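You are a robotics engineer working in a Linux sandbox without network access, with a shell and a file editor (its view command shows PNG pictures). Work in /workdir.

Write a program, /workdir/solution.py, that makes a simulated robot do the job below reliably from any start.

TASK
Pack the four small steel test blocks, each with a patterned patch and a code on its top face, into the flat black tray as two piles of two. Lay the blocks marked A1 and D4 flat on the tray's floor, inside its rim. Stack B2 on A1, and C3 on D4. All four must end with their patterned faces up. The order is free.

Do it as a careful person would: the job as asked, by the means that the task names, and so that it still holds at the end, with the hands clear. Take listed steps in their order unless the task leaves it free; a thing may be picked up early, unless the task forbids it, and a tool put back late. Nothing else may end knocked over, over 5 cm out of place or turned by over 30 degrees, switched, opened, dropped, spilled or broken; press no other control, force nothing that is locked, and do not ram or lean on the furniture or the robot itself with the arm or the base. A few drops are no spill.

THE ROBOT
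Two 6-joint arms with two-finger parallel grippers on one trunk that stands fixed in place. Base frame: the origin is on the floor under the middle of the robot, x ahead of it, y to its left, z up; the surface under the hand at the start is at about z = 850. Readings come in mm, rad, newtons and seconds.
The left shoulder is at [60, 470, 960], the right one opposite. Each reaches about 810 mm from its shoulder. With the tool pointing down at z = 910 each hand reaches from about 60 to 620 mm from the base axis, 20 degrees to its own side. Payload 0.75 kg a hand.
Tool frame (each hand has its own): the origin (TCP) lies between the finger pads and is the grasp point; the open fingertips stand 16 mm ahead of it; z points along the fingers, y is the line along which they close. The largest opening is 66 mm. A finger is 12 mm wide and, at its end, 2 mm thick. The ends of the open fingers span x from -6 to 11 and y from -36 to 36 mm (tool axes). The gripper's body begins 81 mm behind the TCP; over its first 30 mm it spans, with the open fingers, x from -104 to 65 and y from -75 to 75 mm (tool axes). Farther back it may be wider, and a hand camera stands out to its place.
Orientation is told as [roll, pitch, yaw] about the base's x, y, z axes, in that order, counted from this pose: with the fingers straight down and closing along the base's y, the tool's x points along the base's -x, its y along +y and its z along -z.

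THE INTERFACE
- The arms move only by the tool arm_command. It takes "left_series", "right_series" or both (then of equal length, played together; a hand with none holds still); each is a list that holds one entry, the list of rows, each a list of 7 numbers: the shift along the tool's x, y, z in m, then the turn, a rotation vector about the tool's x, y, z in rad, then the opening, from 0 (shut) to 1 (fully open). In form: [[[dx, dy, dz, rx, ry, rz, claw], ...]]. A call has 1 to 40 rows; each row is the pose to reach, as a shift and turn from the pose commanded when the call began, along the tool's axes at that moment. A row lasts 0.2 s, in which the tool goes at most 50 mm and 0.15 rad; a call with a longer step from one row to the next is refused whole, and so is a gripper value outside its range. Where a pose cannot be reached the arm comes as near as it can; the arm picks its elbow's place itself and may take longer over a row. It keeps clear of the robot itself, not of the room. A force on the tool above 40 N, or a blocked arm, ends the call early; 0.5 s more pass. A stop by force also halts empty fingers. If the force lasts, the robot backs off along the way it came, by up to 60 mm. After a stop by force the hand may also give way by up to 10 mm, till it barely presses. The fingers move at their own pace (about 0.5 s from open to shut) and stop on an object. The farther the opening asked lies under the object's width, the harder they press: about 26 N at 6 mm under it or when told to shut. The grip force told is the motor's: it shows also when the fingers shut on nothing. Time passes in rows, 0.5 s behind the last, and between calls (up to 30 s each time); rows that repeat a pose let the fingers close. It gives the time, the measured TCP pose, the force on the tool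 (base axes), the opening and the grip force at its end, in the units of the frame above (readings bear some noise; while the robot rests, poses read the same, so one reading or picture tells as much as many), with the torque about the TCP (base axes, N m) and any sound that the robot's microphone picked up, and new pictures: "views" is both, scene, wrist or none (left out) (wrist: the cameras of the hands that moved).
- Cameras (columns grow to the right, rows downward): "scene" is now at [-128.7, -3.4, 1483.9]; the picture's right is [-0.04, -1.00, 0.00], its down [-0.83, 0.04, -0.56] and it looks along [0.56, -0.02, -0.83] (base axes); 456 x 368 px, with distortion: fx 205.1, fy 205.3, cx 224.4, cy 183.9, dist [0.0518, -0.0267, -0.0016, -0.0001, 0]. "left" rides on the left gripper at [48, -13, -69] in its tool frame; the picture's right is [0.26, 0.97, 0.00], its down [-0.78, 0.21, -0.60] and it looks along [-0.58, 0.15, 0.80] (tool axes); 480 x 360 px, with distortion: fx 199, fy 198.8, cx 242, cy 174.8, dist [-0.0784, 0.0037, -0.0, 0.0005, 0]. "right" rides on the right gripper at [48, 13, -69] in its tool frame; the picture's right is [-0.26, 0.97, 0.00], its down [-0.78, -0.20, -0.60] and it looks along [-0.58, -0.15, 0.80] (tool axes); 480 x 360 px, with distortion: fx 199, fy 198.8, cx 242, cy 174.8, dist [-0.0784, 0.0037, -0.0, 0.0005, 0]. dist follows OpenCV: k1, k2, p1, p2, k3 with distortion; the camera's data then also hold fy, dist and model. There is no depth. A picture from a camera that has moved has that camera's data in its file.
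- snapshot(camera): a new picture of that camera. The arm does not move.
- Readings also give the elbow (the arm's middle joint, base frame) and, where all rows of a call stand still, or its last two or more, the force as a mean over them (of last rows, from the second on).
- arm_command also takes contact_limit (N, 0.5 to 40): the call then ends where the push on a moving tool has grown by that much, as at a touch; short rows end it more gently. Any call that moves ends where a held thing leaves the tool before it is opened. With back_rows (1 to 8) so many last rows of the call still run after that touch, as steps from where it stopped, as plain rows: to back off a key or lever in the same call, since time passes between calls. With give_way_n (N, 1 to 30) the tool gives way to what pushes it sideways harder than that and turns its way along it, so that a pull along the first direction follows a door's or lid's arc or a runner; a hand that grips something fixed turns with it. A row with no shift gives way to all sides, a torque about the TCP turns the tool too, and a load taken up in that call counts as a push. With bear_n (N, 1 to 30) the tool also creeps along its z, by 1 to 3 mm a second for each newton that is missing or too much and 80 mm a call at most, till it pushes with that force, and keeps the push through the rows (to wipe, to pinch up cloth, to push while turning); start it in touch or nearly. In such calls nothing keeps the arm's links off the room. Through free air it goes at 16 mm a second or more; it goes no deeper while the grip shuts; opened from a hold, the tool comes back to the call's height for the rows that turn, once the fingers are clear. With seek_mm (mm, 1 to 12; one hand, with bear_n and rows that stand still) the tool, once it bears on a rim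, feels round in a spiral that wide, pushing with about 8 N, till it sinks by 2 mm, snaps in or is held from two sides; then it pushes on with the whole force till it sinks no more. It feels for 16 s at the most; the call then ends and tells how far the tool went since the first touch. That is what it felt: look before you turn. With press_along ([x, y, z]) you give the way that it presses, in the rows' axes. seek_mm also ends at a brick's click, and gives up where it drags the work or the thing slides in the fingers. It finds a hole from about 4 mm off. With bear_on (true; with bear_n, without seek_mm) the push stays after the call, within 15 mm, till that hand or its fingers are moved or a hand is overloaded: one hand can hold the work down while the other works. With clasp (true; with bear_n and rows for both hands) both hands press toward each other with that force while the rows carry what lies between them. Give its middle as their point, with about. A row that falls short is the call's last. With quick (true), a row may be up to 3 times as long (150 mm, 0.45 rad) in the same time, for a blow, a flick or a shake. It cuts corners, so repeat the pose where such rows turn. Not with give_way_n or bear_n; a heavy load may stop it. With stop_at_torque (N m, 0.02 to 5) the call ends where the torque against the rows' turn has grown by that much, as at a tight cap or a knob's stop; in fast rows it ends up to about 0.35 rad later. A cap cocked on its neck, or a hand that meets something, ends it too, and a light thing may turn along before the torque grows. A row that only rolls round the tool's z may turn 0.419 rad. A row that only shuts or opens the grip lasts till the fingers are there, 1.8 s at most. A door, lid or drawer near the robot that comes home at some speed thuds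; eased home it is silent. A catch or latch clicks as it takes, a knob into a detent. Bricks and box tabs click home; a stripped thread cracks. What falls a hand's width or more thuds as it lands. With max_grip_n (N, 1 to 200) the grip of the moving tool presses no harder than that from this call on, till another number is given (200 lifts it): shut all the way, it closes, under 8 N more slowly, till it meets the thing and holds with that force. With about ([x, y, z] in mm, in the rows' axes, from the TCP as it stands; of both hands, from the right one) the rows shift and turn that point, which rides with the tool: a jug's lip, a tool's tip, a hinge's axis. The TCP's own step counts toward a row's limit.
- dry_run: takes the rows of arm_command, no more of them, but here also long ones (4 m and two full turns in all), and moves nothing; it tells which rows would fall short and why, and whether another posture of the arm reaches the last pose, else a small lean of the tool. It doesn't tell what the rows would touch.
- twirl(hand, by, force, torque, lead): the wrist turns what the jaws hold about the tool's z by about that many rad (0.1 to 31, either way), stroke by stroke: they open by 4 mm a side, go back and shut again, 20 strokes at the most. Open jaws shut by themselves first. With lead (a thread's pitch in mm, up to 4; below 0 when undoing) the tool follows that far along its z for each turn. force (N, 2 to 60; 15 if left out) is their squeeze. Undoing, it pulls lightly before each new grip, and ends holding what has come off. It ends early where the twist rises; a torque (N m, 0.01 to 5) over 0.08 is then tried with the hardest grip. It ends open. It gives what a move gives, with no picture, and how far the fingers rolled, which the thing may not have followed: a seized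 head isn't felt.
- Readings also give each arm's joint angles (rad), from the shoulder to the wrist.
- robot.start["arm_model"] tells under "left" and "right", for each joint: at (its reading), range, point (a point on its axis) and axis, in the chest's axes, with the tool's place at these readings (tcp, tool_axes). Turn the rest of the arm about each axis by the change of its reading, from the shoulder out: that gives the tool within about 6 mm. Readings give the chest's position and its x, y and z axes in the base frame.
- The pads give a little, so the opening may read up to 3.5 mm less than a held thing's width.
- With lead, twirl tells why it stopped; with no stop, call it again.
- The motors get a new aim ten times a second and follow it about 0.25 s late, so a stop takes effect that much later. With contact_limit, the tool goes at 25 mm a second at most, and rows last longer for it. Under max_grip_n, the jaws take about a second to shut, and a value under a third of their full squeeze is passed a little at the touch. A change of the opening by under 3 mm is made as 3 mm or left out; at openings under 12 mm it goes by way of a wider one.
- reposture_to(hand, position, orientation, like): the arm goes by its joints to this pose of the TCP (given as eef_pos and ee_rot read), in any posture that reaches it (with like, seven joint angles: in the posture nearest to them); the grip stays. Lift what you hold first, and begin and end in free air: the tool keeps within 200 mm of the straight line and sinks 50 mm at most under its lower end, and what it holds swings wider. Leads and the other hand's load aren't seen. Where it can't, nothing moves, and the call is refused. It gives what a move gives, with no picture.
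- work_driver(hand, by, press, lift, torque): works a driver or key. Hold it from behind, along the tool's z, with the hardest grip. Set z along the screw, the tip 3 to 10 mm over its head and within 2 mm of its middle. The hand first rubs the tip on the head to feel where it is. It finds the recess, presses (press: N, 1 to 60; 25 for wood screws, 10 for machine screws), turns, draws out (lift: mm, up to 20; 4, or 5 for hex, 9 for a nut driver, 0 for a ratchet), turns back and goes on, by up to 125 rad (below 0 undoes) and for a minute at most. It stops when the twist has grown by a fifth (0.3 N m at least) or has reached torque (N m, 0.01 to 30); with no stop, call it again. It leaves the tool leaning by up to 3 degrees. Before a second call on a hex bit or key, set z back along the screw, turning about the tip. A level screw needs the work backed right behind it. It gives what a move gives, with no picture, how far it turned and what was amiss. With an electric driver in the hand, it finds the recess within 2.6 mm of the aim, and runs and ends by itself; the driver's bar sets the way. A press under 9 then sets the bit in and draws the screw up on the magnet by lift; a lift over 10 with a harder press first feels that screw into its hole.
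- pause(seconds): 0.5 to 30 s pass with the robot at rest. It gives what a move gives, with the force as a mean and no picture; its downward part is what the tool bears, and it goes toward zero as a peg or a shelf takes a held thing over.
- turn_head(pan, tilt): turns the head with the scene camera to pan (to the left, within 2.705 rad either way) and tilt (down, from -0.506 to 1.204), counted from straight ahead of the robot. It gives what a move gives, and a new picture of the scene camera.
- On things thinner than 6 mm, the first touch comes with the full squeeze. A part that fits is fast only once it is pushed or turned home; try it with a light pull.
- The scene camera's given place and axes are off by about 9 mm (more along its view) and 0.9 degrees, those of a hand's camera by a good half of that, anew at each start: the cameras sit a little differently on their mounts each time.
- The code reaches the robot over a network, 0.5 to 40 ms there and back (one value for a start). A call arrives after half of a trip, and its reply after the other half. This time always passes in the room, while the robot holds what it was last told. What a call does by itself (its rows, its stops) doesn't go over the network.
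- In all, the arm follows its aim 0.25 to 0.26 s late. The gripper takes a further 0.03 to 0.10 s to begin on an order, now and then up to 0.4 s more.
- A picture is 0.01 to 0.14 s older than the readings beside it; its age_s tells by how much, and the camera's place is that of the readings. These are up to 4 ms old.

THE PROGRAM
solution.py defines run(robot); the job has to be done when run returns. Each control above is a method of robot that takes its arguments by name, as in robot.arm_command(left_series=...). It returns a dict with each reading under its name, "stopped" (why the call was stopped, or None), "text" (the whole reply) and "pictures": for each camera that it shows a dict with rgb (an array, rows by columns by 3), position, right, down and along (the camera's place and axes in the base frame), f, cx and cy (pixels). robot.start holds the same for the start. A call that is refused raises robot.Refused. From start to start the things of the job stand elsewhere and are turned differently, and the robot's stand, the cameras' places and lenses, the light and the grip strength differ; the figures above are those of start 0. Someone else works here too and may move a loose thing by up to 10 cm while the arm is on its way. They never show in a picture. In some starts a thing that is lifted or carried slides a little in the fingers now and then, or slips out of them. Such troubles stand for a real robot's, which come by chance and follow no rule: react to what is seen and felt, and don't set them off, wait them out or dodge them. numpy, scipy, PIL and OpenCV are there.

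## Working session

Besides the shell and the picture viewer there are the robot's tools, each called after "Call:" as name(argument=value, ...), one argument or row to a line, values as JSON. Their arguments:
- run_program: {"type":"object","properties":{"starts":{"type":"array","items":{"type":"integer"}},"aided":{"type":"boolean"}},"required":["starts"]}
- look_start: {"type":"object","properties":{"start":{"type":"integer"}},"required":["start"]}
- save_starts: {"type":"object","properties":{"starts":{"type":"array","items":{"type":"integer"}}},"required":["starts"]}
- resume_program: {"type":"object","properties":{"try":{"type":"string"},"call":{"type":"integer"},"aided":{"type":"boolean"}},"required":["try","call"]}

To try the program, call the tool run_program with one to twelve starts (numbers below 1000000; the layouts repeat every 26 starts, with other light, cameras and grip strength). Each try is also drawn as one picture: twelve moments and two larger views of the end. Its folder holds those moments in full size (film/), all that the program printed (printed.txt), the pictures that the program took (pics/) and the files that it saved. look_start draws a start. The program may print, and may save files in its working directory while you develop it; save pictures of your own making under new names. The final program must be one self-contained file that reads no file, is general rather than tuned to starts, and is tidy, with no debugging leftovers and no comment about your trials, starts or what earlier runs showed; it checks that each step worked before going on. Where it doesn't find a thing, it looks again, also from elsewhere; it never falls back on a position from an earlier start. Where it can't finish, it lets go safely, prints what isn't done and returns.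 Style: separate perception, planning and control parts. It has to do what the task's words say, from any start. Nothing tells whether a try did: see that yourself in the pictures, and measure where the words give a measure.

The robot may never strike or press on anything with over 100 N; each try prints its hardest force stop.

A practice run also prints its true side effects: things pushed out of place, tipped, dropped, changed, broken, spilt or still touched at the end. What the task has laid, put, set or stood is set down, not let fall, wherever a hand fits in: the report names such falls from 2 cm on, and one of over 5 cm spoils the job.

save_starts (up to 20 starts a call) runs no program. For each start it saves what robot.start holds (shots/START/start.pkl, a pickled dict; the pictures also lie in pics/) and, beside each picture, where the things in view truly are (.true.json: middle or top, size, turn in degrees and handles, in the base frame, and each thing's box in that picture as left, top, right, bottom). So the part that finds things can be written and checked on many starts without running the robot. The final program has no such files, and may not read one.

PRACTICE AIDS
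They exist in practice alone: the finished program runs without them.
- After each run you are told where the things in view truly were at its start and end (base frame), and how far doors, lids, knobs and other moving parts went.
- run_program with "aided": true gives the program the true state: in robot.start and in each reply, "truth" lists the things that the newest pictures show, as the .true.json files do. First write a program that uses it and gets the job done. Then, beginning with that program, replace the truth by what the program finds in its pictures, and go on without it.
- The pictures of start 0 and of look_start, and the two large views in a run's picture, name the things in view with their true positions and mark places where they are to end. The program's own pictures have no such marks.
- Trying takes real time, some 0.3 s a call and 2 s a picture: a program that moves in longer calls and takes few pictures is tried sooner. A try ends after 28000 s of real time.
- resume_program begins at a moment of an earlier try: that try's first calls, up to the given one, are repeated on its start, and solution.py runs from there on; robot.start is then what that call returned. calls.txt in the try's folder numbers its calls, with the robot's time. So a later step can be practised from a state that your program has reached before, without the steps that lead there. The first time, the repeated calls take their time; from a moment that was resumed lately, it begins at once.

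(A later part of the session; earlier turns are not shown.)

View /workdir/view/m0.png

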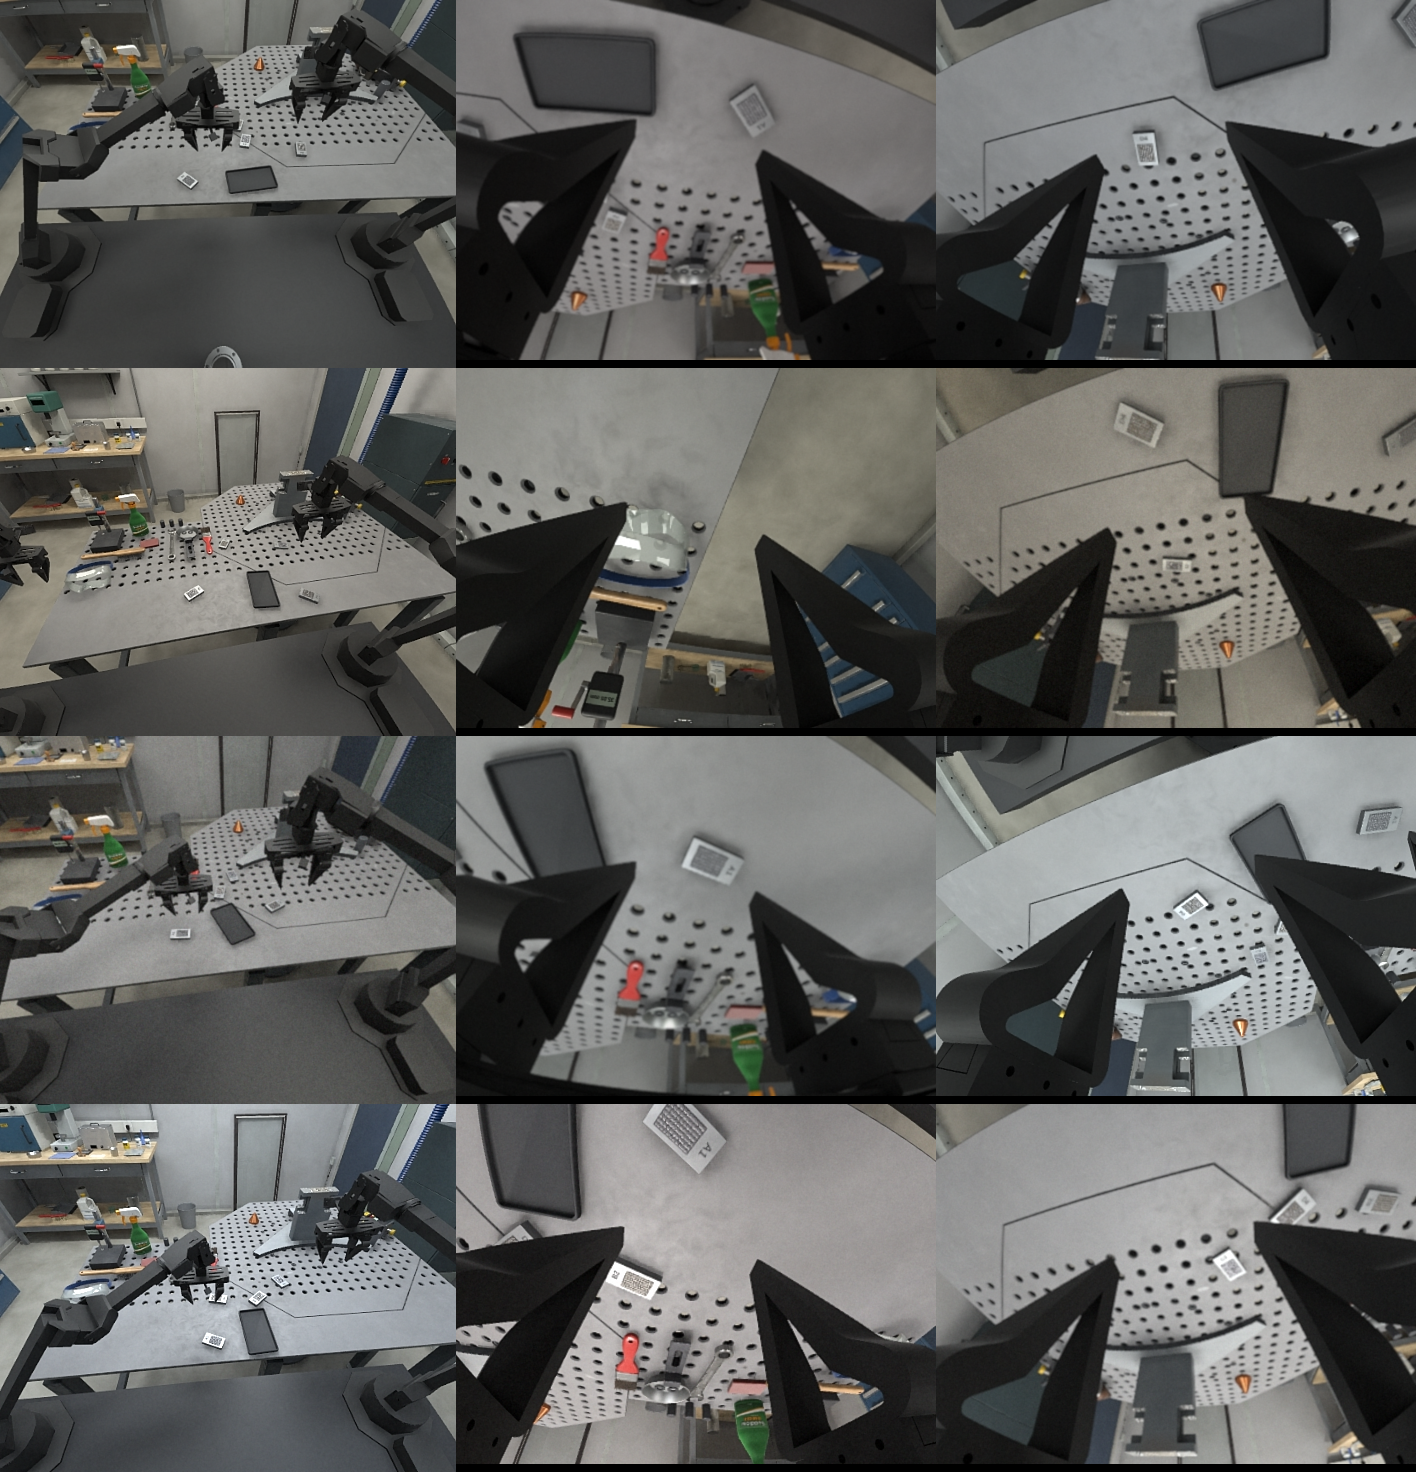

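View /workdir/view/m2.png

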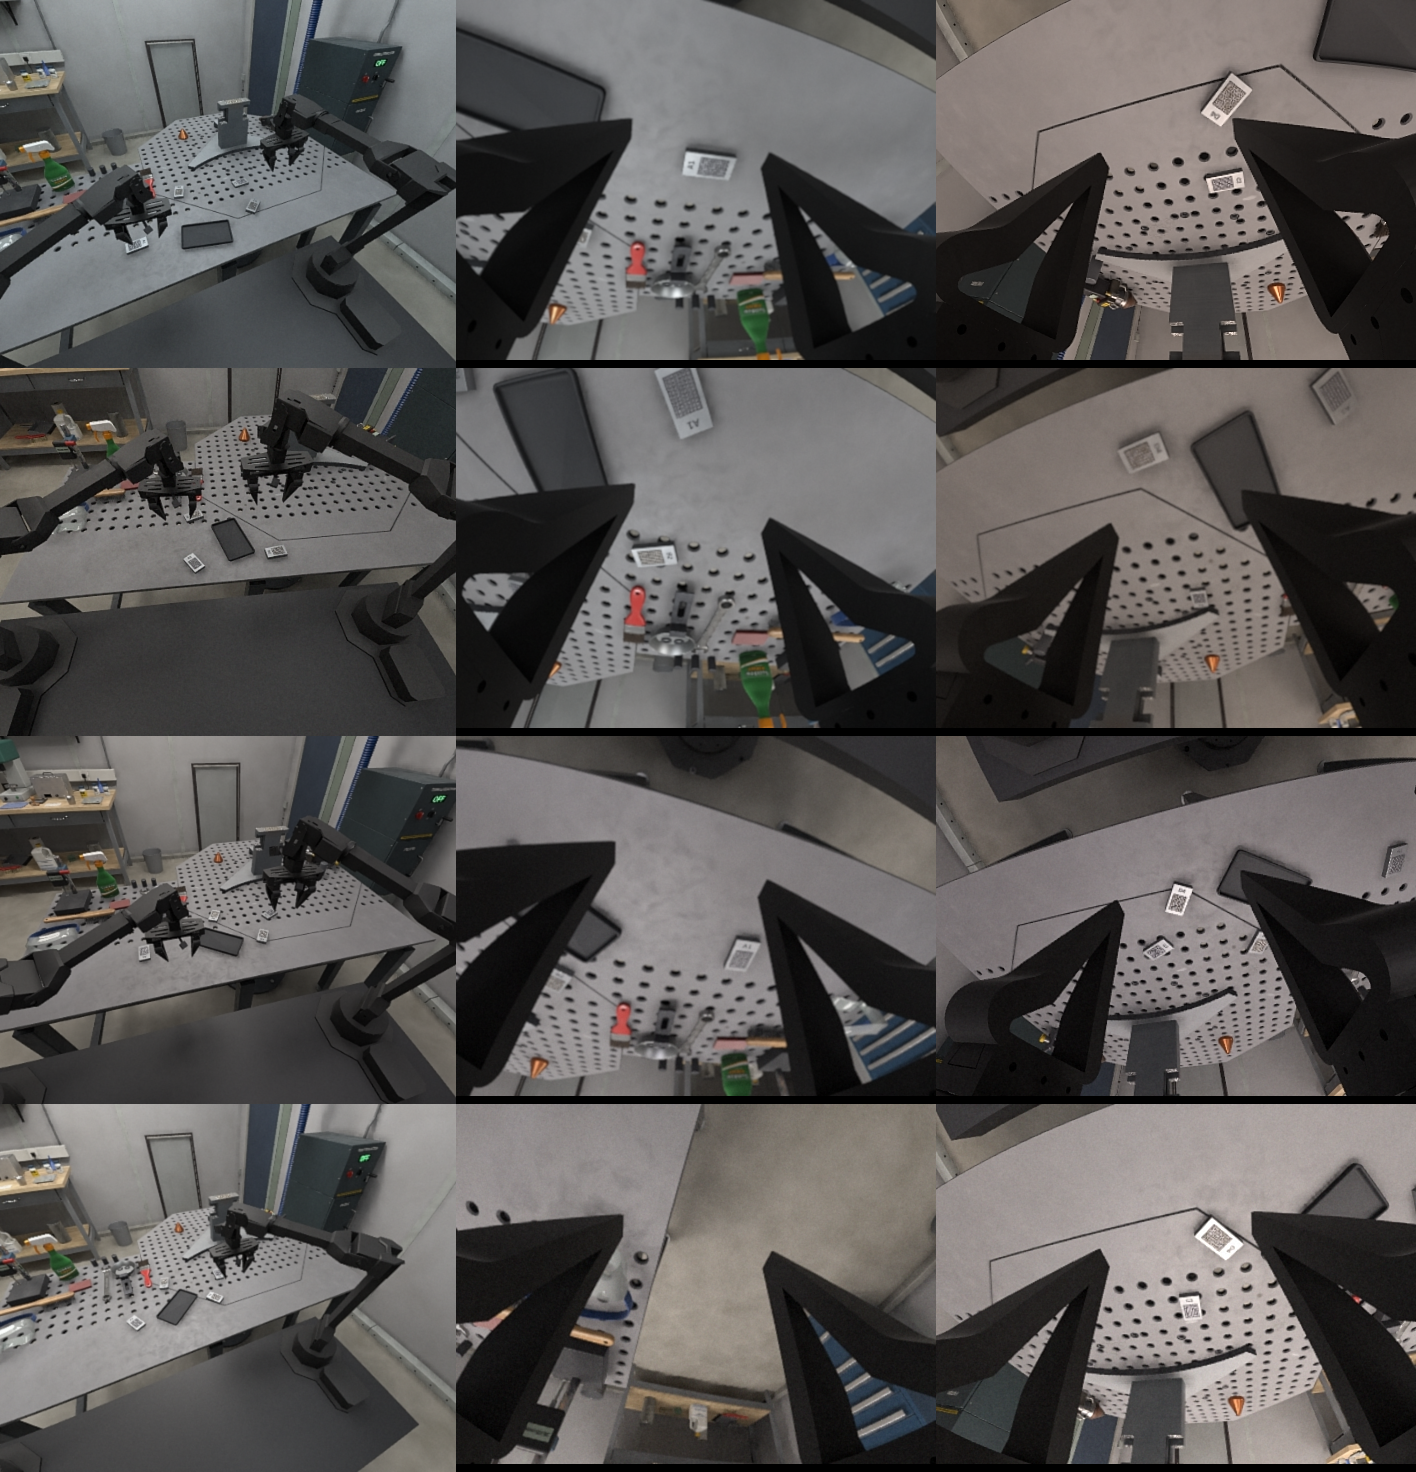

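```bash
cd /workdir; cat > kin0.py <<'E'
import json,pickle,numpy as np
def layout(s):
    th={}
    for c in ['scene','left','right']:
        for t in json.load(open(f'shots/{s}/pics/000_{c}.true.json'))['things']:
            if 'centre' in t: th[(t['name'],tuple(t['centre']))]=t
    B={ {14:'A1',15:'C3',16:'B2',17:'D4'}[int(t['size'][2])]:t for k,t in th.items() if k[0].startswith('clad')}
    T=[t for k,t in th.items() if k[0]=='nozzle tray'][0]
    return B,T
S={'L':np.array([60,470,960.]),'R':np.array([60,-470,960.])}
def need(p,yaw,arm,roll=0,lim=598):
    u=np.array([np.cos(yaw),np.sin(yaw),0]);v=np.array([-u[1],u[0],0])
    for th in range(0,61):
        for sg in (1,-1):
          for sr in (1,-1):
            t=np.radians(th*sg); r=np.radians(roll*sr)
            z=np.sin(t)*u+np.cos(t)*(np.sin(r)*v-np.cos(r)*np.array([0,0,1]))
            W=np.array([p[0],p[1],866])-200*z
            if np.linalg.norm(W-S[arm])<lim: return th
    return None
if __name__=='__main__':
  for s in range(26):
    B,T=layout(s)
    o=f"{s:2d} tray R{np.hypot(*(np.array(T['centre'])-S['R'])[:2]):4.0f} L{np.hypot(*(np.array(T['centre'])-S['L'])[:2]):4.0f} |"
    for k in ['A1','B2','C3','D4']:
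        t=B[k];p=np.array(t['centre']);y=np.radians(t['yaw'])
        d=(p-S['R'])[:2]; al=abs((np.degrees(np.arctan2(d[1],d[0])-y)+90)%180-90)
        f=lambda x:'--' if x is None else f'{x:2d}'
        o+=f" {k} r{np.hypot(*d):4.0f} a{al:3.0f} R{f(need(p,y,'R'))}/{f(need(p,y,'R',8))} L{f(need(p,y,'L'))}/{f(need(p,y,'L',8))} |"
    print(o)
E
python3 kin0.py
```

```text
 0 tray R 434 L 643 | A1 r 638 a 17 R15/13 L 0/ 0 | B2 r 669 a 50 R41/29 L--/-- | C3 r 575 a 51 R 0/ 0 L--/-- | D4 r 418 a 26 R 0/ 0 L--/-- |
 1 tray R 375 L 796 | A1 r 586 a 65 R 0/ 0 L 0/ 0 | B2 r 689 a 55 R--/52 L--/-- | C3 r 553 a 71 R 0/ 0 L--/-- | D4 r 246 a 41 R 0/ 0 L--/-- |
 2 tray R 510 L 680 | A1 r 640 a 25 R17/13 L 0/ 0 | B2 r 652 a 52 R32/20 L--/-- | C3 r 703 a 18 R36/33 L--/-- | D4 r 456 a 88 R 0/ 0 L--/-- |
 3 tray R 407 L 690 | A1 r 517 a  2 R 0/ 0 L 0/ 0 | B2 r 607 a 30 R 6/ 2 L44/29 | C3 r 529 a  8 R 0/ 0 L--/-- | D4 r 496 a 82 R 0/ 0 L--/-- |
 4 tray R 514 L 635 | A1 r 762 a 11 R57/56 L 0/ 0 | B2 r 673 a 60 R--/45 L22/17 | C3 r 650 a 80 R--/-- L--/-- | D4 r 311 a 50 R 0/ 0 L--/-- |
 5 tray R 458 L 637 | A1 r 669 a 58 R56/36 L 0/ 0 | B2 r 691 a 36 R39/32 L24/12 | C3 r 626 a  7 R11/10 L--/-- | D4 r 303 a 86 R 0/ 0 L--/-- |
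 6 tray R 438 L 664 | A1 r 594 a 21 R 2/ 0 L 0/ 0 | B2 r 654 a 12 R20/18 L--/-- | C3 r 521 a 13 R 0/ 0 L--/-- | D4 r 501 a 70 R 0/ 0 L59/56 |
 7 tray R 501 L 618 | A1 r 764 a 22 R--/-- L 0/ 0 | B2 r 693 a 15 R32/29 L 0/ 0 | C3 r 522 a 38 R 0/ 0 L--/-- | D4 r 363 a 30 R 0/ 0 L--/-- |
 8 tray R 412 L 710 | A1 r 627 a 36 R14/ 8 L 0/ 0 | B2 r 638 a 48 R22/13 L--/-- | C3 r 502 a 86 R 0/ 0 L--/-- | D4 r 350 a 61 R 0/ 0 L--/-- |
 9 tray R 503 L 660 | A1 r 568 a 31 R 0/ 0 L 0/ 0 | B2 r 690 a 62 R--/-- L15/11 | C3 r 680 a 24 R30/26 L--/-- | D4 r 346 a 54 R 0/ 0 L56/53 |
10 tray R 439 L 639 | A1 r 649 a 15 R18/16 L 0/ 0 | B2 r 655 a 25 R22/18 L--/-- | C3 r 613 a 16 R 8/ 6 L--/-- | D4 r 306 a 86 R 0/ 0 L--/-- |
11 tray R 451 L 701 | A1 r 621 a 49 R15/ 5 L 0/ 0 | B2 r 727 a 43 R--/-- L 8/ 0 | C3 r 602 a 74 R16/ 0 L--/-- | D4 r 404 a 61 R 0/ 0 L--/-- |
12 tray R 496 L 684 | A1 r 635 a 10 R14/13 L 0/ 0 | B2 r 648 a 82 R--/-- L--/59 | C3 r 561 a  1 R 0/ 0 L--/-- | D4 r 301 a 45 R 0/ 0 L--/-- |
13 tray R 447 L 648 | A1 r 623 a 84 R--/-- L 0/ 0 | B2 r 668 a 31 R28/22 L--/-- | C3 r 677 a  4 R26/25 L--/-- | D4 r 299 a 37 R 0/ 0 L--/-- |
14 tray R 499 L 655 | A1 r 737 a  5 R46/45 L 0/ 0 | B2 r 691 a 88 R--/-- L 3/ 3 | C3 r 593 a  7 R 2/ 1 L--/-- | D4 r 353 a  7 R 0/ 0 L--/-- |
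15 tray R 514 L 738 | A1 r 736 a 52 R--/-- L 0/ 0 | B2 r 638 a 55 R27/14 L--/-- | C3 r 518 a 71 R 0/ 0 L--/-- | D4 r 412 a 51 R 0/ 0 L--/-- |
16 tray R 480 L 664 | A1 r 589 a 36 R 1/ 0 L 0/ 0 | B2 r 646 a  3 R17/16 L--/-- | C3 r 537 a 65 R 0/ 0 L--/-- | D4 r 417 a 18 R 0/ 0 L--/-- |
17 tray R 551 L 672 | A1 r 675 a 27 R29/24 L 0/ 0 | B2 r 692 a 52 R--/48 L--/-- | C3 r 534 a 21 R 0/ 0 L--/-- | D4 r 432 a  6 R 0/ 0 L--/-- |
18 tray R 596 L 580 | A1 r 692 a 78 R--/-- L 0/ 0 | B2 r 755 a 64 R--/-- L 0/ 0 | C3 r 687 a 61 R--/-- L--/58 | D4 r 429 a 81 R 0/ 0 L22/20 |
19 tray R 445 L 742 | A1 r 623 a 43 R14/ 6 L 0/ 0 | B2 r 674 a 10 R25/24 L--/-- | C3 r 711 a 20 R39/36 L--/-- | D4 r 422 a 10 R 0/ 0 L--/-- |
20 tray R 538 L 634 | A1 r 775 a 11 R--/-- L 0/ 0 | B2 r 711 a 63 R--/-- L23/18 | C3 r 655 a 63 R55/30 L--/-- | D4 r 463 a  4 R 0/ 0 L--/-- |
21 tray R 424 L 771 | A1 r 697 a  6 R32/31 L 0/ 0 | B2 r 652 a 33 R22/17 L 5/ 0 | C3 r 669 a 20 R25/22 L--/-- | D4 r 372 a 71 R 0/ 0 L--/-- |
22 tray R 459 L 666 | A1 r 640 a 67 R49/21 L 0/ 0 | B2 r 708 a 59 R--/-- L--/-- | C3 r 595 a 87 R--/ 0 L--/-- | D4 r 433 a 75 R 0/ 0 L--/-- |
23 tray R 516 L 798 | A1 r 638 a 61 R34/16 L 0/ 0 | B2 r 738 a 66 R--/-- L16/13 | C3 r 620 a 44 R13/ 5 L--/-- | D4 r 362 a 73 R 0/ 0 L--/-- |
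24 tray R 501 L 685 | A1 r 582 a  4 R 0/ 0 L 0/ 0 | B2 r 710 a 15 R37/35 L--/-- | C3 r 531 a 13 R 0/ 0 L--/-- | D4 r 369 a 13 R 0/ 0 L--/-- |
25 tray R 449 L 651 | A1 r 621 a 66 R26/ 6 L 0/ 0 | B2 r 742 a 18 R51/48 L14/ 0 | C3 r 620 a 39 R12/ 6 L--/-- | D4 r 301 a 61 R 0/ 0 L--/-- |
```

```bash
cd /workdir; mkdir -p dev; cat > dev/base.py <<'E'
import numpy as np, cv2, pickle, time
from scipy.spatial.transform import Rotation as Rot
R0=np.diag([-1.,1,-1])
def rpy(r): return Rot.from_euler('xyz',r).as_matrix()@R0
def toolR(yaw,pitch=0,roll=0):
    # pitch>0: fingers lean toward the tool's -x (away from the camera)
    return Rot.from_euler('z',yaw).as_matrix()@Rot.from_euler('y',-pitch).as_matrix()@Rot.from_euler('x',roll).as_matrix()@R0
LOG=[]
class Arm:
    def __init__(s,robot,side):
        s.robot=robot;s.side=side;s.read(robot.start);s.pc=s.p.copy();s.Rc=s.R.copy();s.open=1.
    def read(s,r):
        s.r=r;s.p=np.array(r[s.side+'_eef_pos'],float);s.R=rpy(r[s.side+'_ee_rot'])
    def go(s,p,R=None,op=None,step=30,hold=0,tag='',**kw):
        p=np.array(p,float);R=s.Rc if R is None else R
        if op is not None: s.open=op
        d=s.Rc.T@(p-s.pc);w=Rot.from_matrix(s.Rc.T@R).as_rotvec()
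        n=int(max(1,np.ceil(np.linalg.norm(d)/step),np.ceil(np.linalg.norm(w)/0.14)))
        rows=[list(d*k/n/1000)+list(w*k/n)+[s.open] for k in range(1,n+1)]
        rows+=[rows[-1]]*hold
        r=s.robot.arm_command(**{s.side+'_series':[[[float(x) for x in q] for q in rows]]},**kw)
        s.pc=p;s.Rc=R;s.read(r)
        print(tag,s.side,'t',r['time_s'],'cmd',p.round(1),'err',(s.p-p).round(1),'rot',np.degrees(Rot.from_matrix(s.R@R.T).as_rotvec()).round(1),'F',r[s.side+'_force'],'w',r[s.side+'_width'],r[s.side+'_grasp_force'],r['stopped'])
        LOG.append((tag,s.side,p,R,r))
        return r
def dump(): pickle.dump(LOG,open('log.pkl','wb'))
def blocks(truth):
    if isinstance(truth,dict): truth=truth['things']
    return {{14:'A1',15:'C3',16:'B2',17:'D4'}[int(t['size'][2])]:t for t in truth if t['name'].startswith('clad') and 'centre' in t}
E
cat > dev/e1.py <<'E'
def run(robot):
    print(robot.start['truth'])
    L=Arm(robot,'left');R=Arm(robot,'right')
    LOG.append(('start','',None,None,robot.start))
    r=L.go([300,330,1080],toolR(0)); print(r['text']); print(r.keys())
    R.go([300,-480,1080],toolR(0))
    r=robot.turn_head(pan=-0.15,tilt=0.85); LOG.append(('head','',None,None,r)); print(r['text'])
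    # D4 at 457,-339
    for yaw,pitch,z in [(0,0,950),(0,0,910),(0.8,0,910),(1.6,0,910),(-0.8,0,910),(-1.6,0,910),(0,0.4,910),(0,-0.4,930)]:
        R.go([457,-339,z],toolR(yaw,pitch),views='wrist',tag='D4')
    R.go([457,-339,950],toolR(0))
    R.go([514,-117,920],toolR(0.3,0.1),views='wrist',tag='C3')
    R.go([613,-93,920],toolR(0.5,0.55),views='both',tag='B2')
    R.go([330,-120,960],toolR(0.1,0),views='wrist',tag='tray')
    R.go([316,-120,910],toolR(0.1,0),views='wrist',tag='tray')
    R.go([316,-120,910],toolR(0.1,0),op=0.6,hold=3,views='wrist',tag='tray')
    R.go([316,-120,910],toolR(0.1,0),op=0.0,hold=3,views='wrist',tag='tray')
    R.go([316,-120,1050],toolR(np.pi/2,0),op=1,views='both',tag='side')
    R.go([250,-30,1200],toolR(np.pi/2,0),op=1,views='scene',tag='side')
    R.go([300,-400,1050],toolR(0,0))
    L.go([318,114,950],toolR(-0.8),views='wrist',tag='A1')
    L.go([318,114,910],toolR(-0.8),views='wrist',tag='A1')
    L.go([318,114,910],toolR(0.85),views='wrist',tag='A1')
    dump()
E
cat dev/base.py dev/e1.py > solution.py
```

```text
(no output)
```

Call:
run_program(
  starts=[0],
  aided=true,
)

```text
start 0: the program ran to its end; ended at 49 s after 24 calls; force stops 0; side effects: none; picture: runs/003_start0/film.png
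truly, at the start (base frame, mm): clad test coupon middle [318.0, 114.0, 857.0], turned -131.0 degrees; nozzle tray top [316.0, -120.0, 853.0], turned -85.0 degrees; clad test coupon middle [457.0, -339.0, 858.0], turned -8.0 degrees; clad test coupon middle [613.0, -93.0, 858.0], turned -16.0 degrees; clad test coupon middle [514.0, -117.0, 857.0], turned -13.0 degrees; nozzle tray middle [316.0, -120.0, 857.0], turned -83.0 degrees; black strap clamp middle [656.0, 110.0, 871.0], turned -86.0 degrees
truly, at the end (base frame, mm): clad test coupon middle [318.0, 114.0, 857.0], turned -131.0 degrees; nozzle tray top [316.0, -120.0, 853.0], turned -85.0 degrees; clad test coupon middle [526.0, -346.0, 858.0], turned -3.0 degrees; clad test coupon middle [613.0, -93.0, 858.0], turned -16.0 degrees; clad test coupon middle [514.0, -117.0, 857.0], turned -13.0 degrees; nozzle tray middle [316.0, -120.0, 857.0], turned -83.0 degrees; black strap clamp middle [656.0, 110.0, 871.0], turned -86.0 degrees; dusting brush middle [728.0, 18.0, 858.0], turned 0.0 degrees; 22 mm spanner middle [735.0, 198.0, 856.0], turned 0.0 degrees
[0.0, 0.0, 1.0]]
head pan, tilt: [-0.148, 0.848]
D4 right t 8.5 cmd [ 457. -339.  950.] err [-4.6 -1.7  1.2] rot [0.3 0.3 0.1] F [-13.5, -4.3, -3.0] w 66.1 0.2 None
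D4 right t 9.4 cmd [ 457. -339.  910.] err [2.2 0.6 5. ] rot [ 0.5 -0.5  0.1] F [3.4, 1.0, 5.4] w 66.1 0.0 None
D4 right t 11.2 cmd [ 457. -339.  910.] err [1.9 1.  3.9] rot [ 0.5 -0.5 -0.6] F [1.0, 0.2, 3.6] w 66.1 0.2 None
D4 right t 12.9 cmd [ 457. -339.  910.] err [1.5 1.1 3.4] rot [ 0.4 -0.4 -0.4] F [5.0, 0.5, 4.7] w 66.1 0.0 None
D4 right t 17.1 cmd [ 457. -339.  910.] err [0.2 1.2 2.1] rot [ 0.4 -0.1  0.5] F [-3.1, -1.0, 2.1] w 66.1 0.1 None
D4 right t 18.8 cmd [ 457. -339.  910.] err [-0.2  1.4  1.9] rot [ 0.4 -0.   0.7] F [-4.0, -1.2, 0.9] w 66.1 0.0 None
D4 right t 21.8 cmd [ 457. -339.  910.] err [-0.1  1.4 -6.1] rot [-0.4  1.1 -0. ] F [13.8, 7.1, -2.5] w 66.1 0.0 None
D4 right t 23.5 cmd [ 457. -339.  930.] err [-2.3  0.5  0.8] rot [ 0.2 -0.4  0.2] F [-17.3, -4.0, -2.7] w 66.1 0.0 None
 right t 24.7 cmd [ 457. -339.  950.] err [ 1.2 -0.5 -7.7] rot [0.2 1.5 0.1] F [16.2, 4.5, 1.1] w 66.1 0.1 None
C3 right t 26.8 cmd [ 514. -117.  920.] err [ 0.5 -2.4  0.3] rot [-0.1  0.3 -0.5] F [-21.0, -17.3, -4.9] w 66.1 0.1 None
B2 right t 28.2 cmd [613. -93. 920.] err [-2.6 -0.6 -0.9] rot [-0.4  0.7 -0.2] F [-20.9, -14.9, -0.3] w 66.1 0.0 None
tray right t 30.7 cmd [ 330. -120.  960.] err [  4.4   1.2 -11.4] rot [-1.   0.1  0.2] F [11.6, 14.4, 0.1] w 66.1 0.0 None
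tray right t 31.7 cmd [ 316. -120.  910.] err [4.1 0.9 2.6] rot [-0.1 -0.4  0.1] F [5.3, 6.3, 3.5] w 66.1 0.0 None
tray right t 33.2 cmd [ 316. -120.  910.] err [3.3 1.1 1.9] rot [-0.2 -0.5  0.1] F [0.9, -0.4, 0.8] w 39.9 0.0 None
tray right t 34.8 cmd [ 316. -120.  910.] err [2.1 1.7 1.4] rot [-0.1 -0.1  0.1] F [2.7, 6.0, 3.0] w 0.0 20.2 None
side right t 37.5 cmd [ 316. -120. 1050.] err [  1.6  -0.2 -13.4] rot [-1.8  0.8 -0.5] F [-0.2, -3.0, -7.7] w 65.7 0.0 None
side right t 39.1 cmd [ 250.  -30. 1200.] err [ 22.9 -30.6 -49.8] rot [-0.  -0.4 -0.1] F [-8.1, -17.4, -11.2] w 65.7 0.1 None
 right t 42.5 cmd [ 300. -400. 1050.] err [ 23.2 -28.3 -52.7] rot [0.4 0.3 0.5] F [11.7, 2.5, 4.6] w 65.7 0.1 None
A1 left t 44.8 cmd [318. 114. 950.] err [-3.8  4.9  4.8] rot [-0.2  0.   0.5] F [-8.5, 12.5, -2.3] w 66.1 0.1 None
A1 left t 45.8 cmd [318. 114. 910.] err [ 0.1 -1.2 10.1] rot [-0.9 -0.5  0.3] F [1.5, -2.4, 6.2] w 66.1 0.1 None
A1 left t 48.7 cmd [318. 114. 910.] err [ 0.1 -0.5  6.6] rot [-0.9 -0.3 -0.3] F [-1.4, 3.1, 3.6] w 66.1 0.1 None
```

```bash
cd /workdir; ls runs/003_start0 runs/003_start0/pics; head -c 3500 runs/003_start0/printed.txt; cat runs/003_start0/calls.txt | cut -c1-200 | head; cat > mont.py <<'E'
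import cv2,numpy as np,sys
def mont(ims,cols,out,scale=1):
    h=max(i.shape[0] for i in ims);w=max(i.shape[1] for i in ims)
    ims=[cv2.copyMakeBorder(i,0,h-i.shape[0],0,w-i.shape[1],0) for i in ims]
    while len(ims)%cols: ims.append(np.zeros_like(ims[0]))
    m=np.vstack([np.hstack(ims[i:i+cols]) for i in range(0,len(ims),cols)])
    if scale!=1: m=cv2.resize(m,None,fx=scale,fy=scale,interpolation=cv2.INTER_AREA if scale<1 else cv2.INTER_CUBIC)
    cv2.imwrite(out,m)
if __name__=='__main__':
    ims=[]
    for f in sys.argv[3:]:
        i=cv2.imread(f);cv2.putText(i,f.split('/')[-1],(3,12),0,0.4,(0,255,255));ims.append(i)
    mont(ims,int(sys.argv[2]),sys.argv[1])
E
python3 mont.py view/a.png 3 $(ls runs/003_start0/pics/*.png | grep -v 000_ | head -12)
```

```text
runs/003_start0:
calls.txt
film
film.png
log.pkl
pics
printed.txt
solution.py

runs/003_start0/pics:
000_left.json
000_left.png
000_right.json
000_right.png
000_scene.json
000_scene.png
004_scene.json
004_scene.png
005_right.json
005_right.png
006_right.json
006_right.png
007_right.json
007_right.png
009_right.json
009_right.png
010_right.json
010_right.png
012_right.json
012_right.png
013_right.json
013_right.png
014_right.json
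014_right.png
017_right.json
017_right.png
018_right.json
018_right.png
018_scene.json
018_scene.png
019_right.json
019_right.png
020_right.json
020_right.png
021_right.json
021_right.png
023_right.json
023_right.png
024_right.json
024_right.png
024_scene.json
024_scene.png
025_scene.json
025_scene.png
027_left.json
027_left.png
029_left.json
029_left.png
030_left.json
030_left.png
[{'name': 'clad test coupon', 'centre': [318.0, 114.0, 857.0], 'size': [70.0, 40.0, 14.0], 'yaw': -131.0, 'tilt': 0, 'foot_top_z': [850.0, 864.0]}, {'name': 'nozzle tray', 'top': [316.0, -120.0, 853.0], 'size': [166.0, 86.0], 'yaw': -85.0}, {'name': 'clad test coupon', 'centre': [457.0, -339.0, 858.0], 'size': [70.0, 40.0, 17.0], 'yaw': -8.0, 'tilt': 0, 'foot_top_z': [850.0, 867.0]}, {'name': 'clad test coupon', 'centre': [613.0, -93.0, 858.0], 'size': [70.0, 40.0, 16.0], 'yaw': -16.0, 'tilt': 0, 'foot_top_z': [850.0, 866.0]}, {'name': 'clad test coupon', 'centre': [514.0, -117.0, 857.0], 'size': [70.0, 40.0, 15.0], 'yaw': -13.0, 'tilt': 0, 'foot_top_z': [850.0, 865.0]}, {'name': 'nozzle tray', 'centre': [316.0, -120.0, 857.0], 'size': [180.0, 100.0, 14.0], 'yaw': -83.0, 'tilt': 0, 'foot_top_z': [850.0, 864.0]}, {'name': 'black strap clamp', 'centre': [656.0, 110.0, 871.0], 'size': [35.0, 128.0, 43.0], 'yaw': -86.0, 'tilt': 0, 'foot_top_z': [850.0, 893.0]}]
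 left t 2.9 cmd [ 300.  330. 1080.] err [1.3 0.  0.2] rot [-0.3  0.5  0.1] F [10.6, -7.6, 4.8] w 66.1 0.0 None
time_s: 2.9
left_eef_pos: [301.3, 330.0, 1080.2]
left_ee_rot: [-0.005, 0.009, 0.002]
left_force: [10.6, -7.6, 4.8]
left_wrist_torque: [-0.08, -0.34, 0.03]
left_width: 66.1
left_grasp_force: 0.0
left_joint angles: [0.52, -0.26, 0.0, 1.782, 0.009, 1.625, 0.52]
left_elbow: [43.1, 479.9, 1264.8]
right_eef_pos: [332.5, -254.6, 1120.7]
right_ee_rot: [-0.009, 0.007, 0.002]
right_force: [-0.1, -2.1, -0.5]
right_wrist_torque: [0.0, 0.12, 0.04]
right_width: 66.1
right_grasp_force: 0.1
right_joint angles: [0.67, -0.014, 0.0, 1.386, -0.002, 1.782, 0.668]
right_elbow: [103.0, -435.8, 1261.0]
left joints allow a turn about the tool's z of: [3.491, -2.443]
chest position: [-0.1, 0.1, 959.8]
chest axes: [[1.0, 0.0, 0.0], [0.0, 1.0, 0.0], [0.0, 0.0, 1.0]]
head pan, tilt: [-0.044, 0.976]
dict_keys(['stopped', 'text', 'time_s', 'left_eef_pos', 'left_ee_rot', 'left_force', 'left_wrist_torque', 'left_width', 'left_grasp_force', 'left_joint angles', 'left_elbow', 'right_eef_pos', 'right_ee_rot', 'right_force', 'right_wrist_torque', 'right_width', 'right_grasp_force', 'right_joint angles', 'right_elbow', "left joints allow a turn about the tool's z of", 'chest position', 'chest axes', 'head pan, tilt', 'truth', 'pictures'])
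 right t 5.0 cmd [ 300. -480. 1080.] err [ 2.6  0.7 -2. ] rot [0.3 0.6 0.2] F [11.4, -0.1, 7.1] w 66.1 0.0 None
time_s: 6.1
left_eef_pos: [300.9, 330.4, 1080.2]
left_ee_rot: [-0.009, 0.01, 0.0]
left_force: [8.7, -6.1, 2.5]
left_wrist_torque: [-0.01, -0.21, 0.03]
left_width: 66.1
left_grasp_force: 0.1
left_joint angles: [0.515, -0.262, 0.0, 1.784, 0.014, 1.625, 0.515]
left_elbow: [41.9, 480.0, 1265.0]
right_eef_pos: [302.4, -480.7, 1077.5]
right_ee_rot: [0.009, 0.007, 0.003]
right_force: [9.8, 1.9, 7.6]
right_wrist_torque: [-0.09, 0.34, -0.01]
right_width: 66.1
right_grasp_force: 0.0
right_joint angles: [-0.051, -0.379, 0.0, 1.895, 0.009, 1.634, -0.054]
right_elbow: [4.0, -467.1, 1261.0]
chest position: [-0.1, 0.1, 959.8]
chest axes: [[1.0, 0.0, 0.0], [0.0, 1.0, 0.0], [0.0, 0.0, 1.0]]
head pan, tilt: [-0.148, 0.848]
D4 right t 8.5 cmd [ 457. -339.  950.] err [-4.6 -1.7  1.2] rot [0.3 0.3 0.1] F [-13.5, -4.3, -3.0] w 66.1 0.2 None
D4 right t 9.4 cmd [ 457. -339.  910.] err [2.2 0.6 5. ] rot [ 0.5 -0.5  0.1] F [3.4, 1.0, 5.4] w 66.1 0.0 None
D4 right t 11.2 cmd [ 457. -339.  910.] err [1.9 1.  3.9] rot [ 0.5 -0.5 -0.6] F [1.0, 0.2, 3.6] w 66.1 0.2 None
D4 right t 12.9 cmd [ 457. -1 2.9 s arm_command
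2 5.0 s arm_command
3 6.1 s turn_head
4 8.5 s arm_command
5 9.4 s arm_command
6 11.2 s arm_command
7 12.9 s arm_command
8 17.1 s arm_command
9 18.8 s arm_command
10 21.8 s arm_command
```

View /workdir/view/a.png

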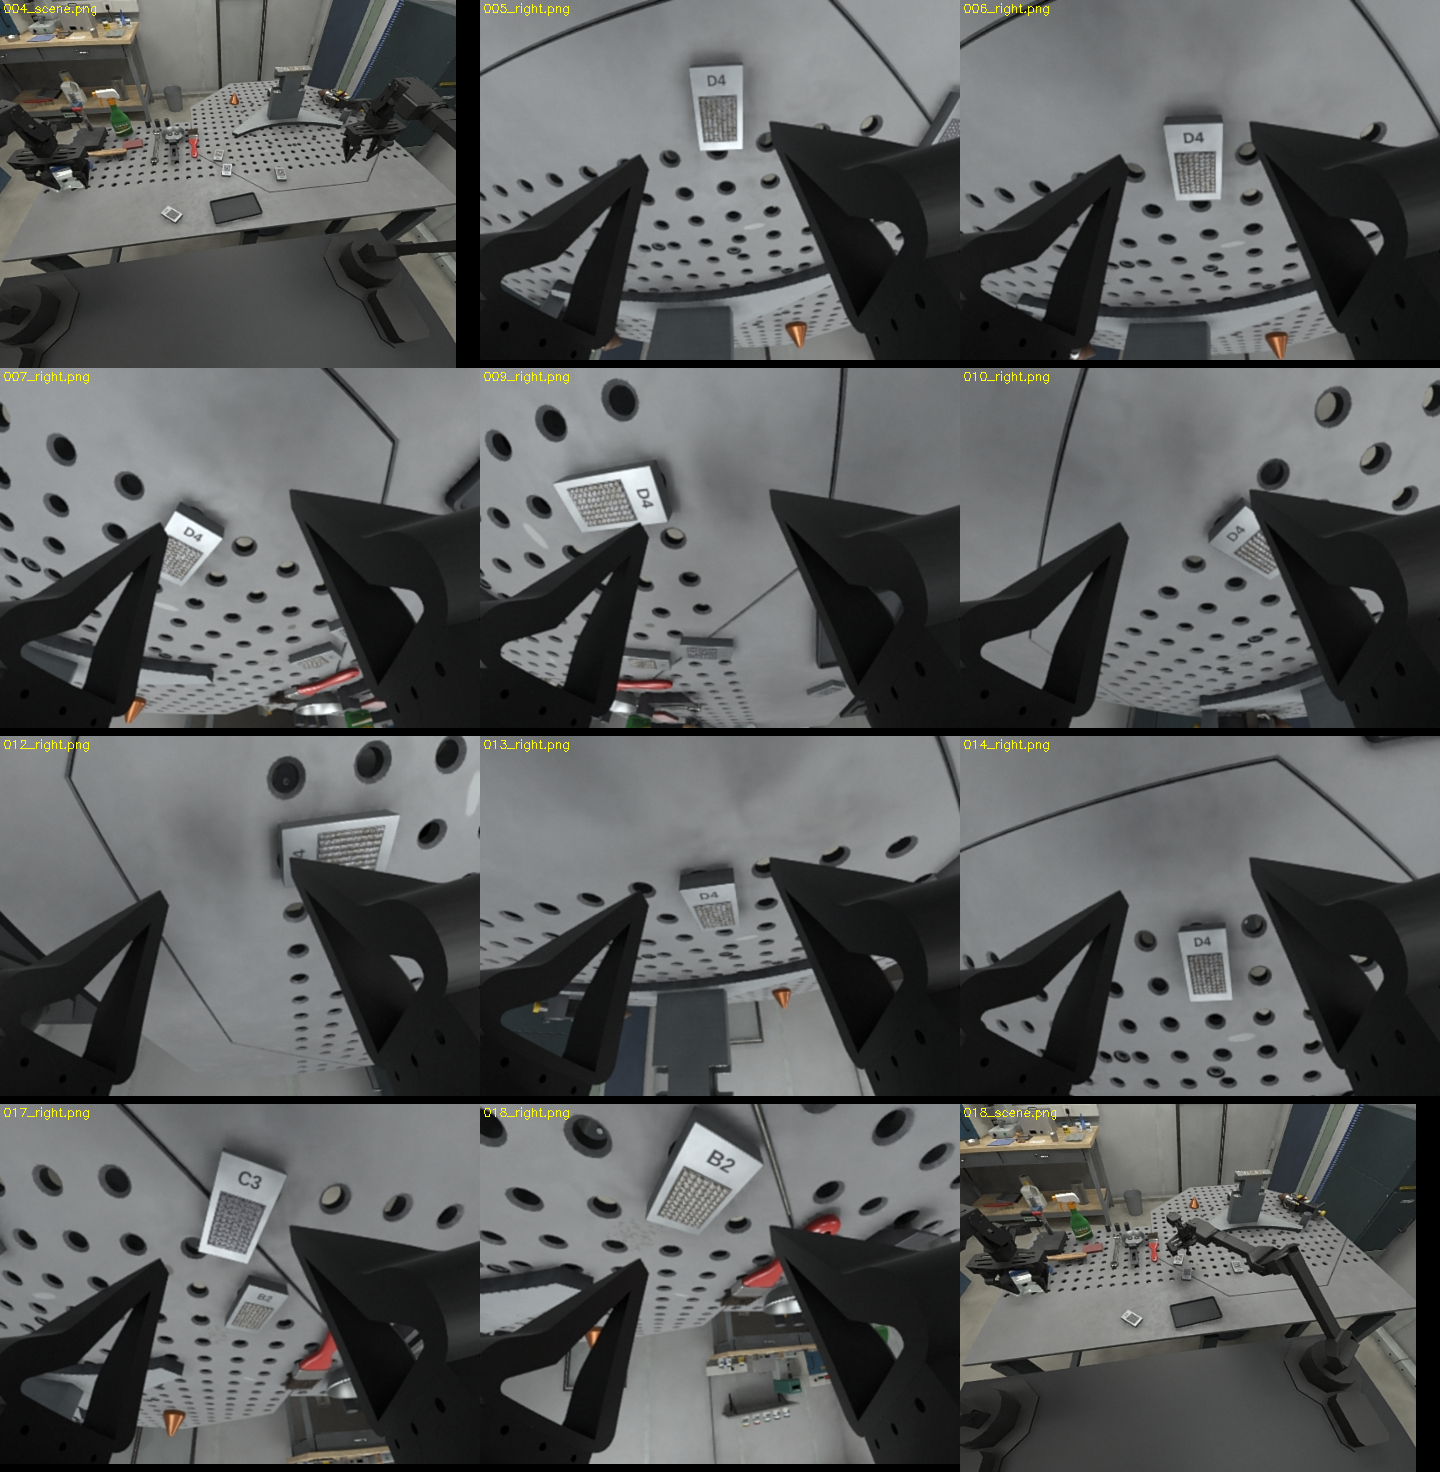

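```bash
cd /workdir; python3 mont.py view/a.png 3 runs/003_start0/pics/{019_right,020_right,021_right,023_right,027_left,029_left}.png; python3 -c "
import cv2,numpy as np
a=cv2.imread('runs/003_start0/pics/024_scene.png')[40:260,150:370];b=cv2.imread('runs/003_start0/pics/025_scene.png')[0:220,130:350]
cv2.imwrite('view/b.png',cv2.resize(np.hstack([a,b]),None,fx=3,fy=3,interpolation=cv2.INTER_CUBIC))"
```

```text
(no output)
```

View /workdir/view/a.png

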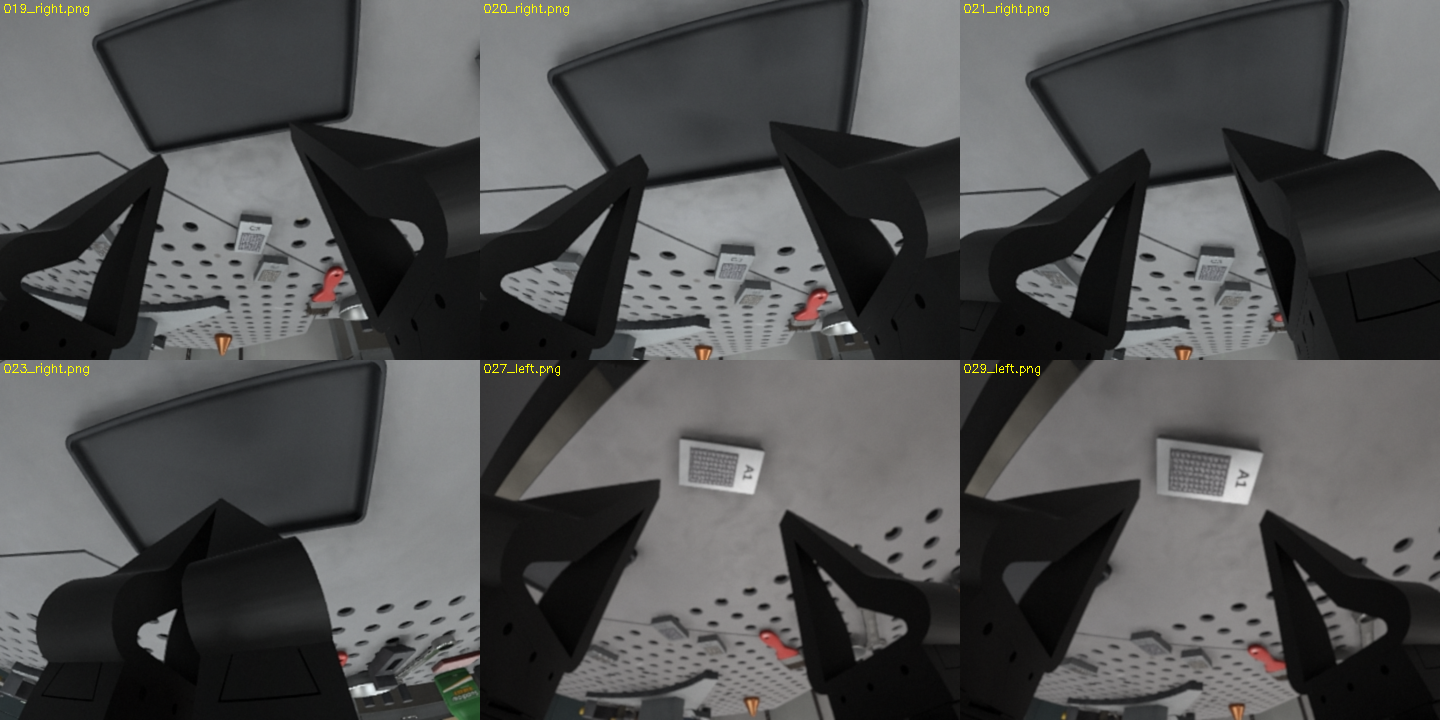

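View /workdir/view/b.png

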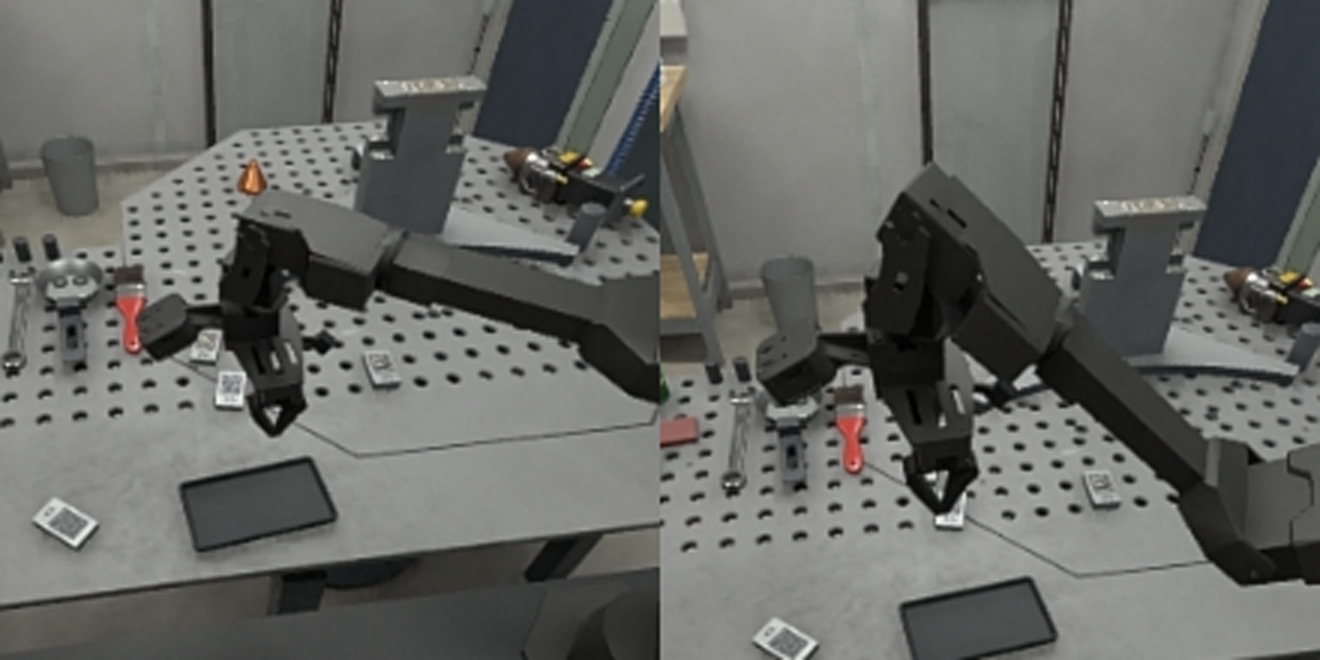

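```bash
cd /workdir; cat > dev/cam.py <<'E'
import numpy as np,cv2,json
from scipy.spatial.transform import Rotation as Rot
from scipy.optimize import least_squares
from scipy.ndimage import map_coordinates,gaussian_filter
def load(f):
    d=json.load(open(f+'.json'));d['rgb']=cv2.imread(f+'.png')[...,::-1].copy();return d
def KD(d): return np.array([[d['f'],0,d['cx']],[0,d['fy'],d['cy']],[0,0,1.]]),np.array(d['dist'],float)
def pose(d): return np.array([d['right'],d['down'],d['along']]).T,np.array(d['position'],float)
def projc(d,P):
    x=P[...,0]/P[...,2];y=P[...,1]/P[...,2];k1,k2,p1,p2,k3=d['dist'];r=x*x+y*y
    g=1+r*(k1+r*(k2+r*k3))
    return np.stack([d['f']*(x*g+2*p1*x*y+p2*(r+2*x*x))+d['cx'],d['fy']*(y*g+p1*(r+2*y*y)+2*p2*x*y)+d['cy']],-1)
def sample(g,uv): return map_coordinates(g,[uv[...,1],uv[...,0]],order=1,mode='nearest')
E
cat > dev/t1.py <<'E'
import sys;sys.path.insert(0,'dev');sys.path.insert(0,'.')
from cam import *
from mont import mont
# corners: text-top-left, text-top-right, bottom-right, bottom-left
C={'017_right':[(222,50),(287,73),(249,160),(198,146)],'018_right':[(217,18),(283,49),(220,130),(167,110)],'009_right':[(171,99),(186,156),(91,164),(74,116)],'029_left':[(303,93),(288,144),(199,132),(198,79)],'006_right':[(203,125),(263,124),(260,200),(215,199)]}
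obj=np.array([[-20,35,0],[20,35,0],[20,-35,0],[-20,-35,0.]])
out=[]
for k,c in C.items():
    d=load('runs/003_start0/pics/'+k);K,D=KD(d)
    ok,rv,tv=cv2.solvePnP(obj,np.array(c,float),K,D,flags=cv2.SOLVEPNP_IPPE)
    R=cv2.Rodrigues(rv)[0];t=tv.ravel()
    X,Y=np.meshgrid(np.arange(-25,25,1/6),-np.arange(-40,40,1/6))
    uv=projc(d,np.stack([X,Y,0*X],-1)@R.T+t).astype(np.float32)
    out.append(cv2.remap(d['rgb'][...,::-1],uv[...,0],uv[...,1],cv2.INTER_CUBIC))
    Rc,pc=pose(d);print(k,(Rc@t+pc).round(1),(Rc@R)[:,2].round(3),np.degrees(np.arctan2(*(Rc@R)[1::-1,1])))
mont(out,5,'view/a.png')
E
python3 dev/t1.py
```

```text
017_right [ 517.1 -121.3  859.3] [ 0.068 -0.058  0.996] 164.04688517809277
018_right [620.8 -97.  856.9] [-0.007  0.007  1.   ] 161.37058266709641
009_right [ 540.7 -345.6  852.7] [-0.221 -0.105  0.969] 167.89106021453054
029_left [320.7 114.9 849.8] [ 0.024 -0.083  0.996] 52.68277661762327
006_right [ 494.8 -352.3  857.8] [-0.002 -0.067  0.998] 167.0142532031601
```

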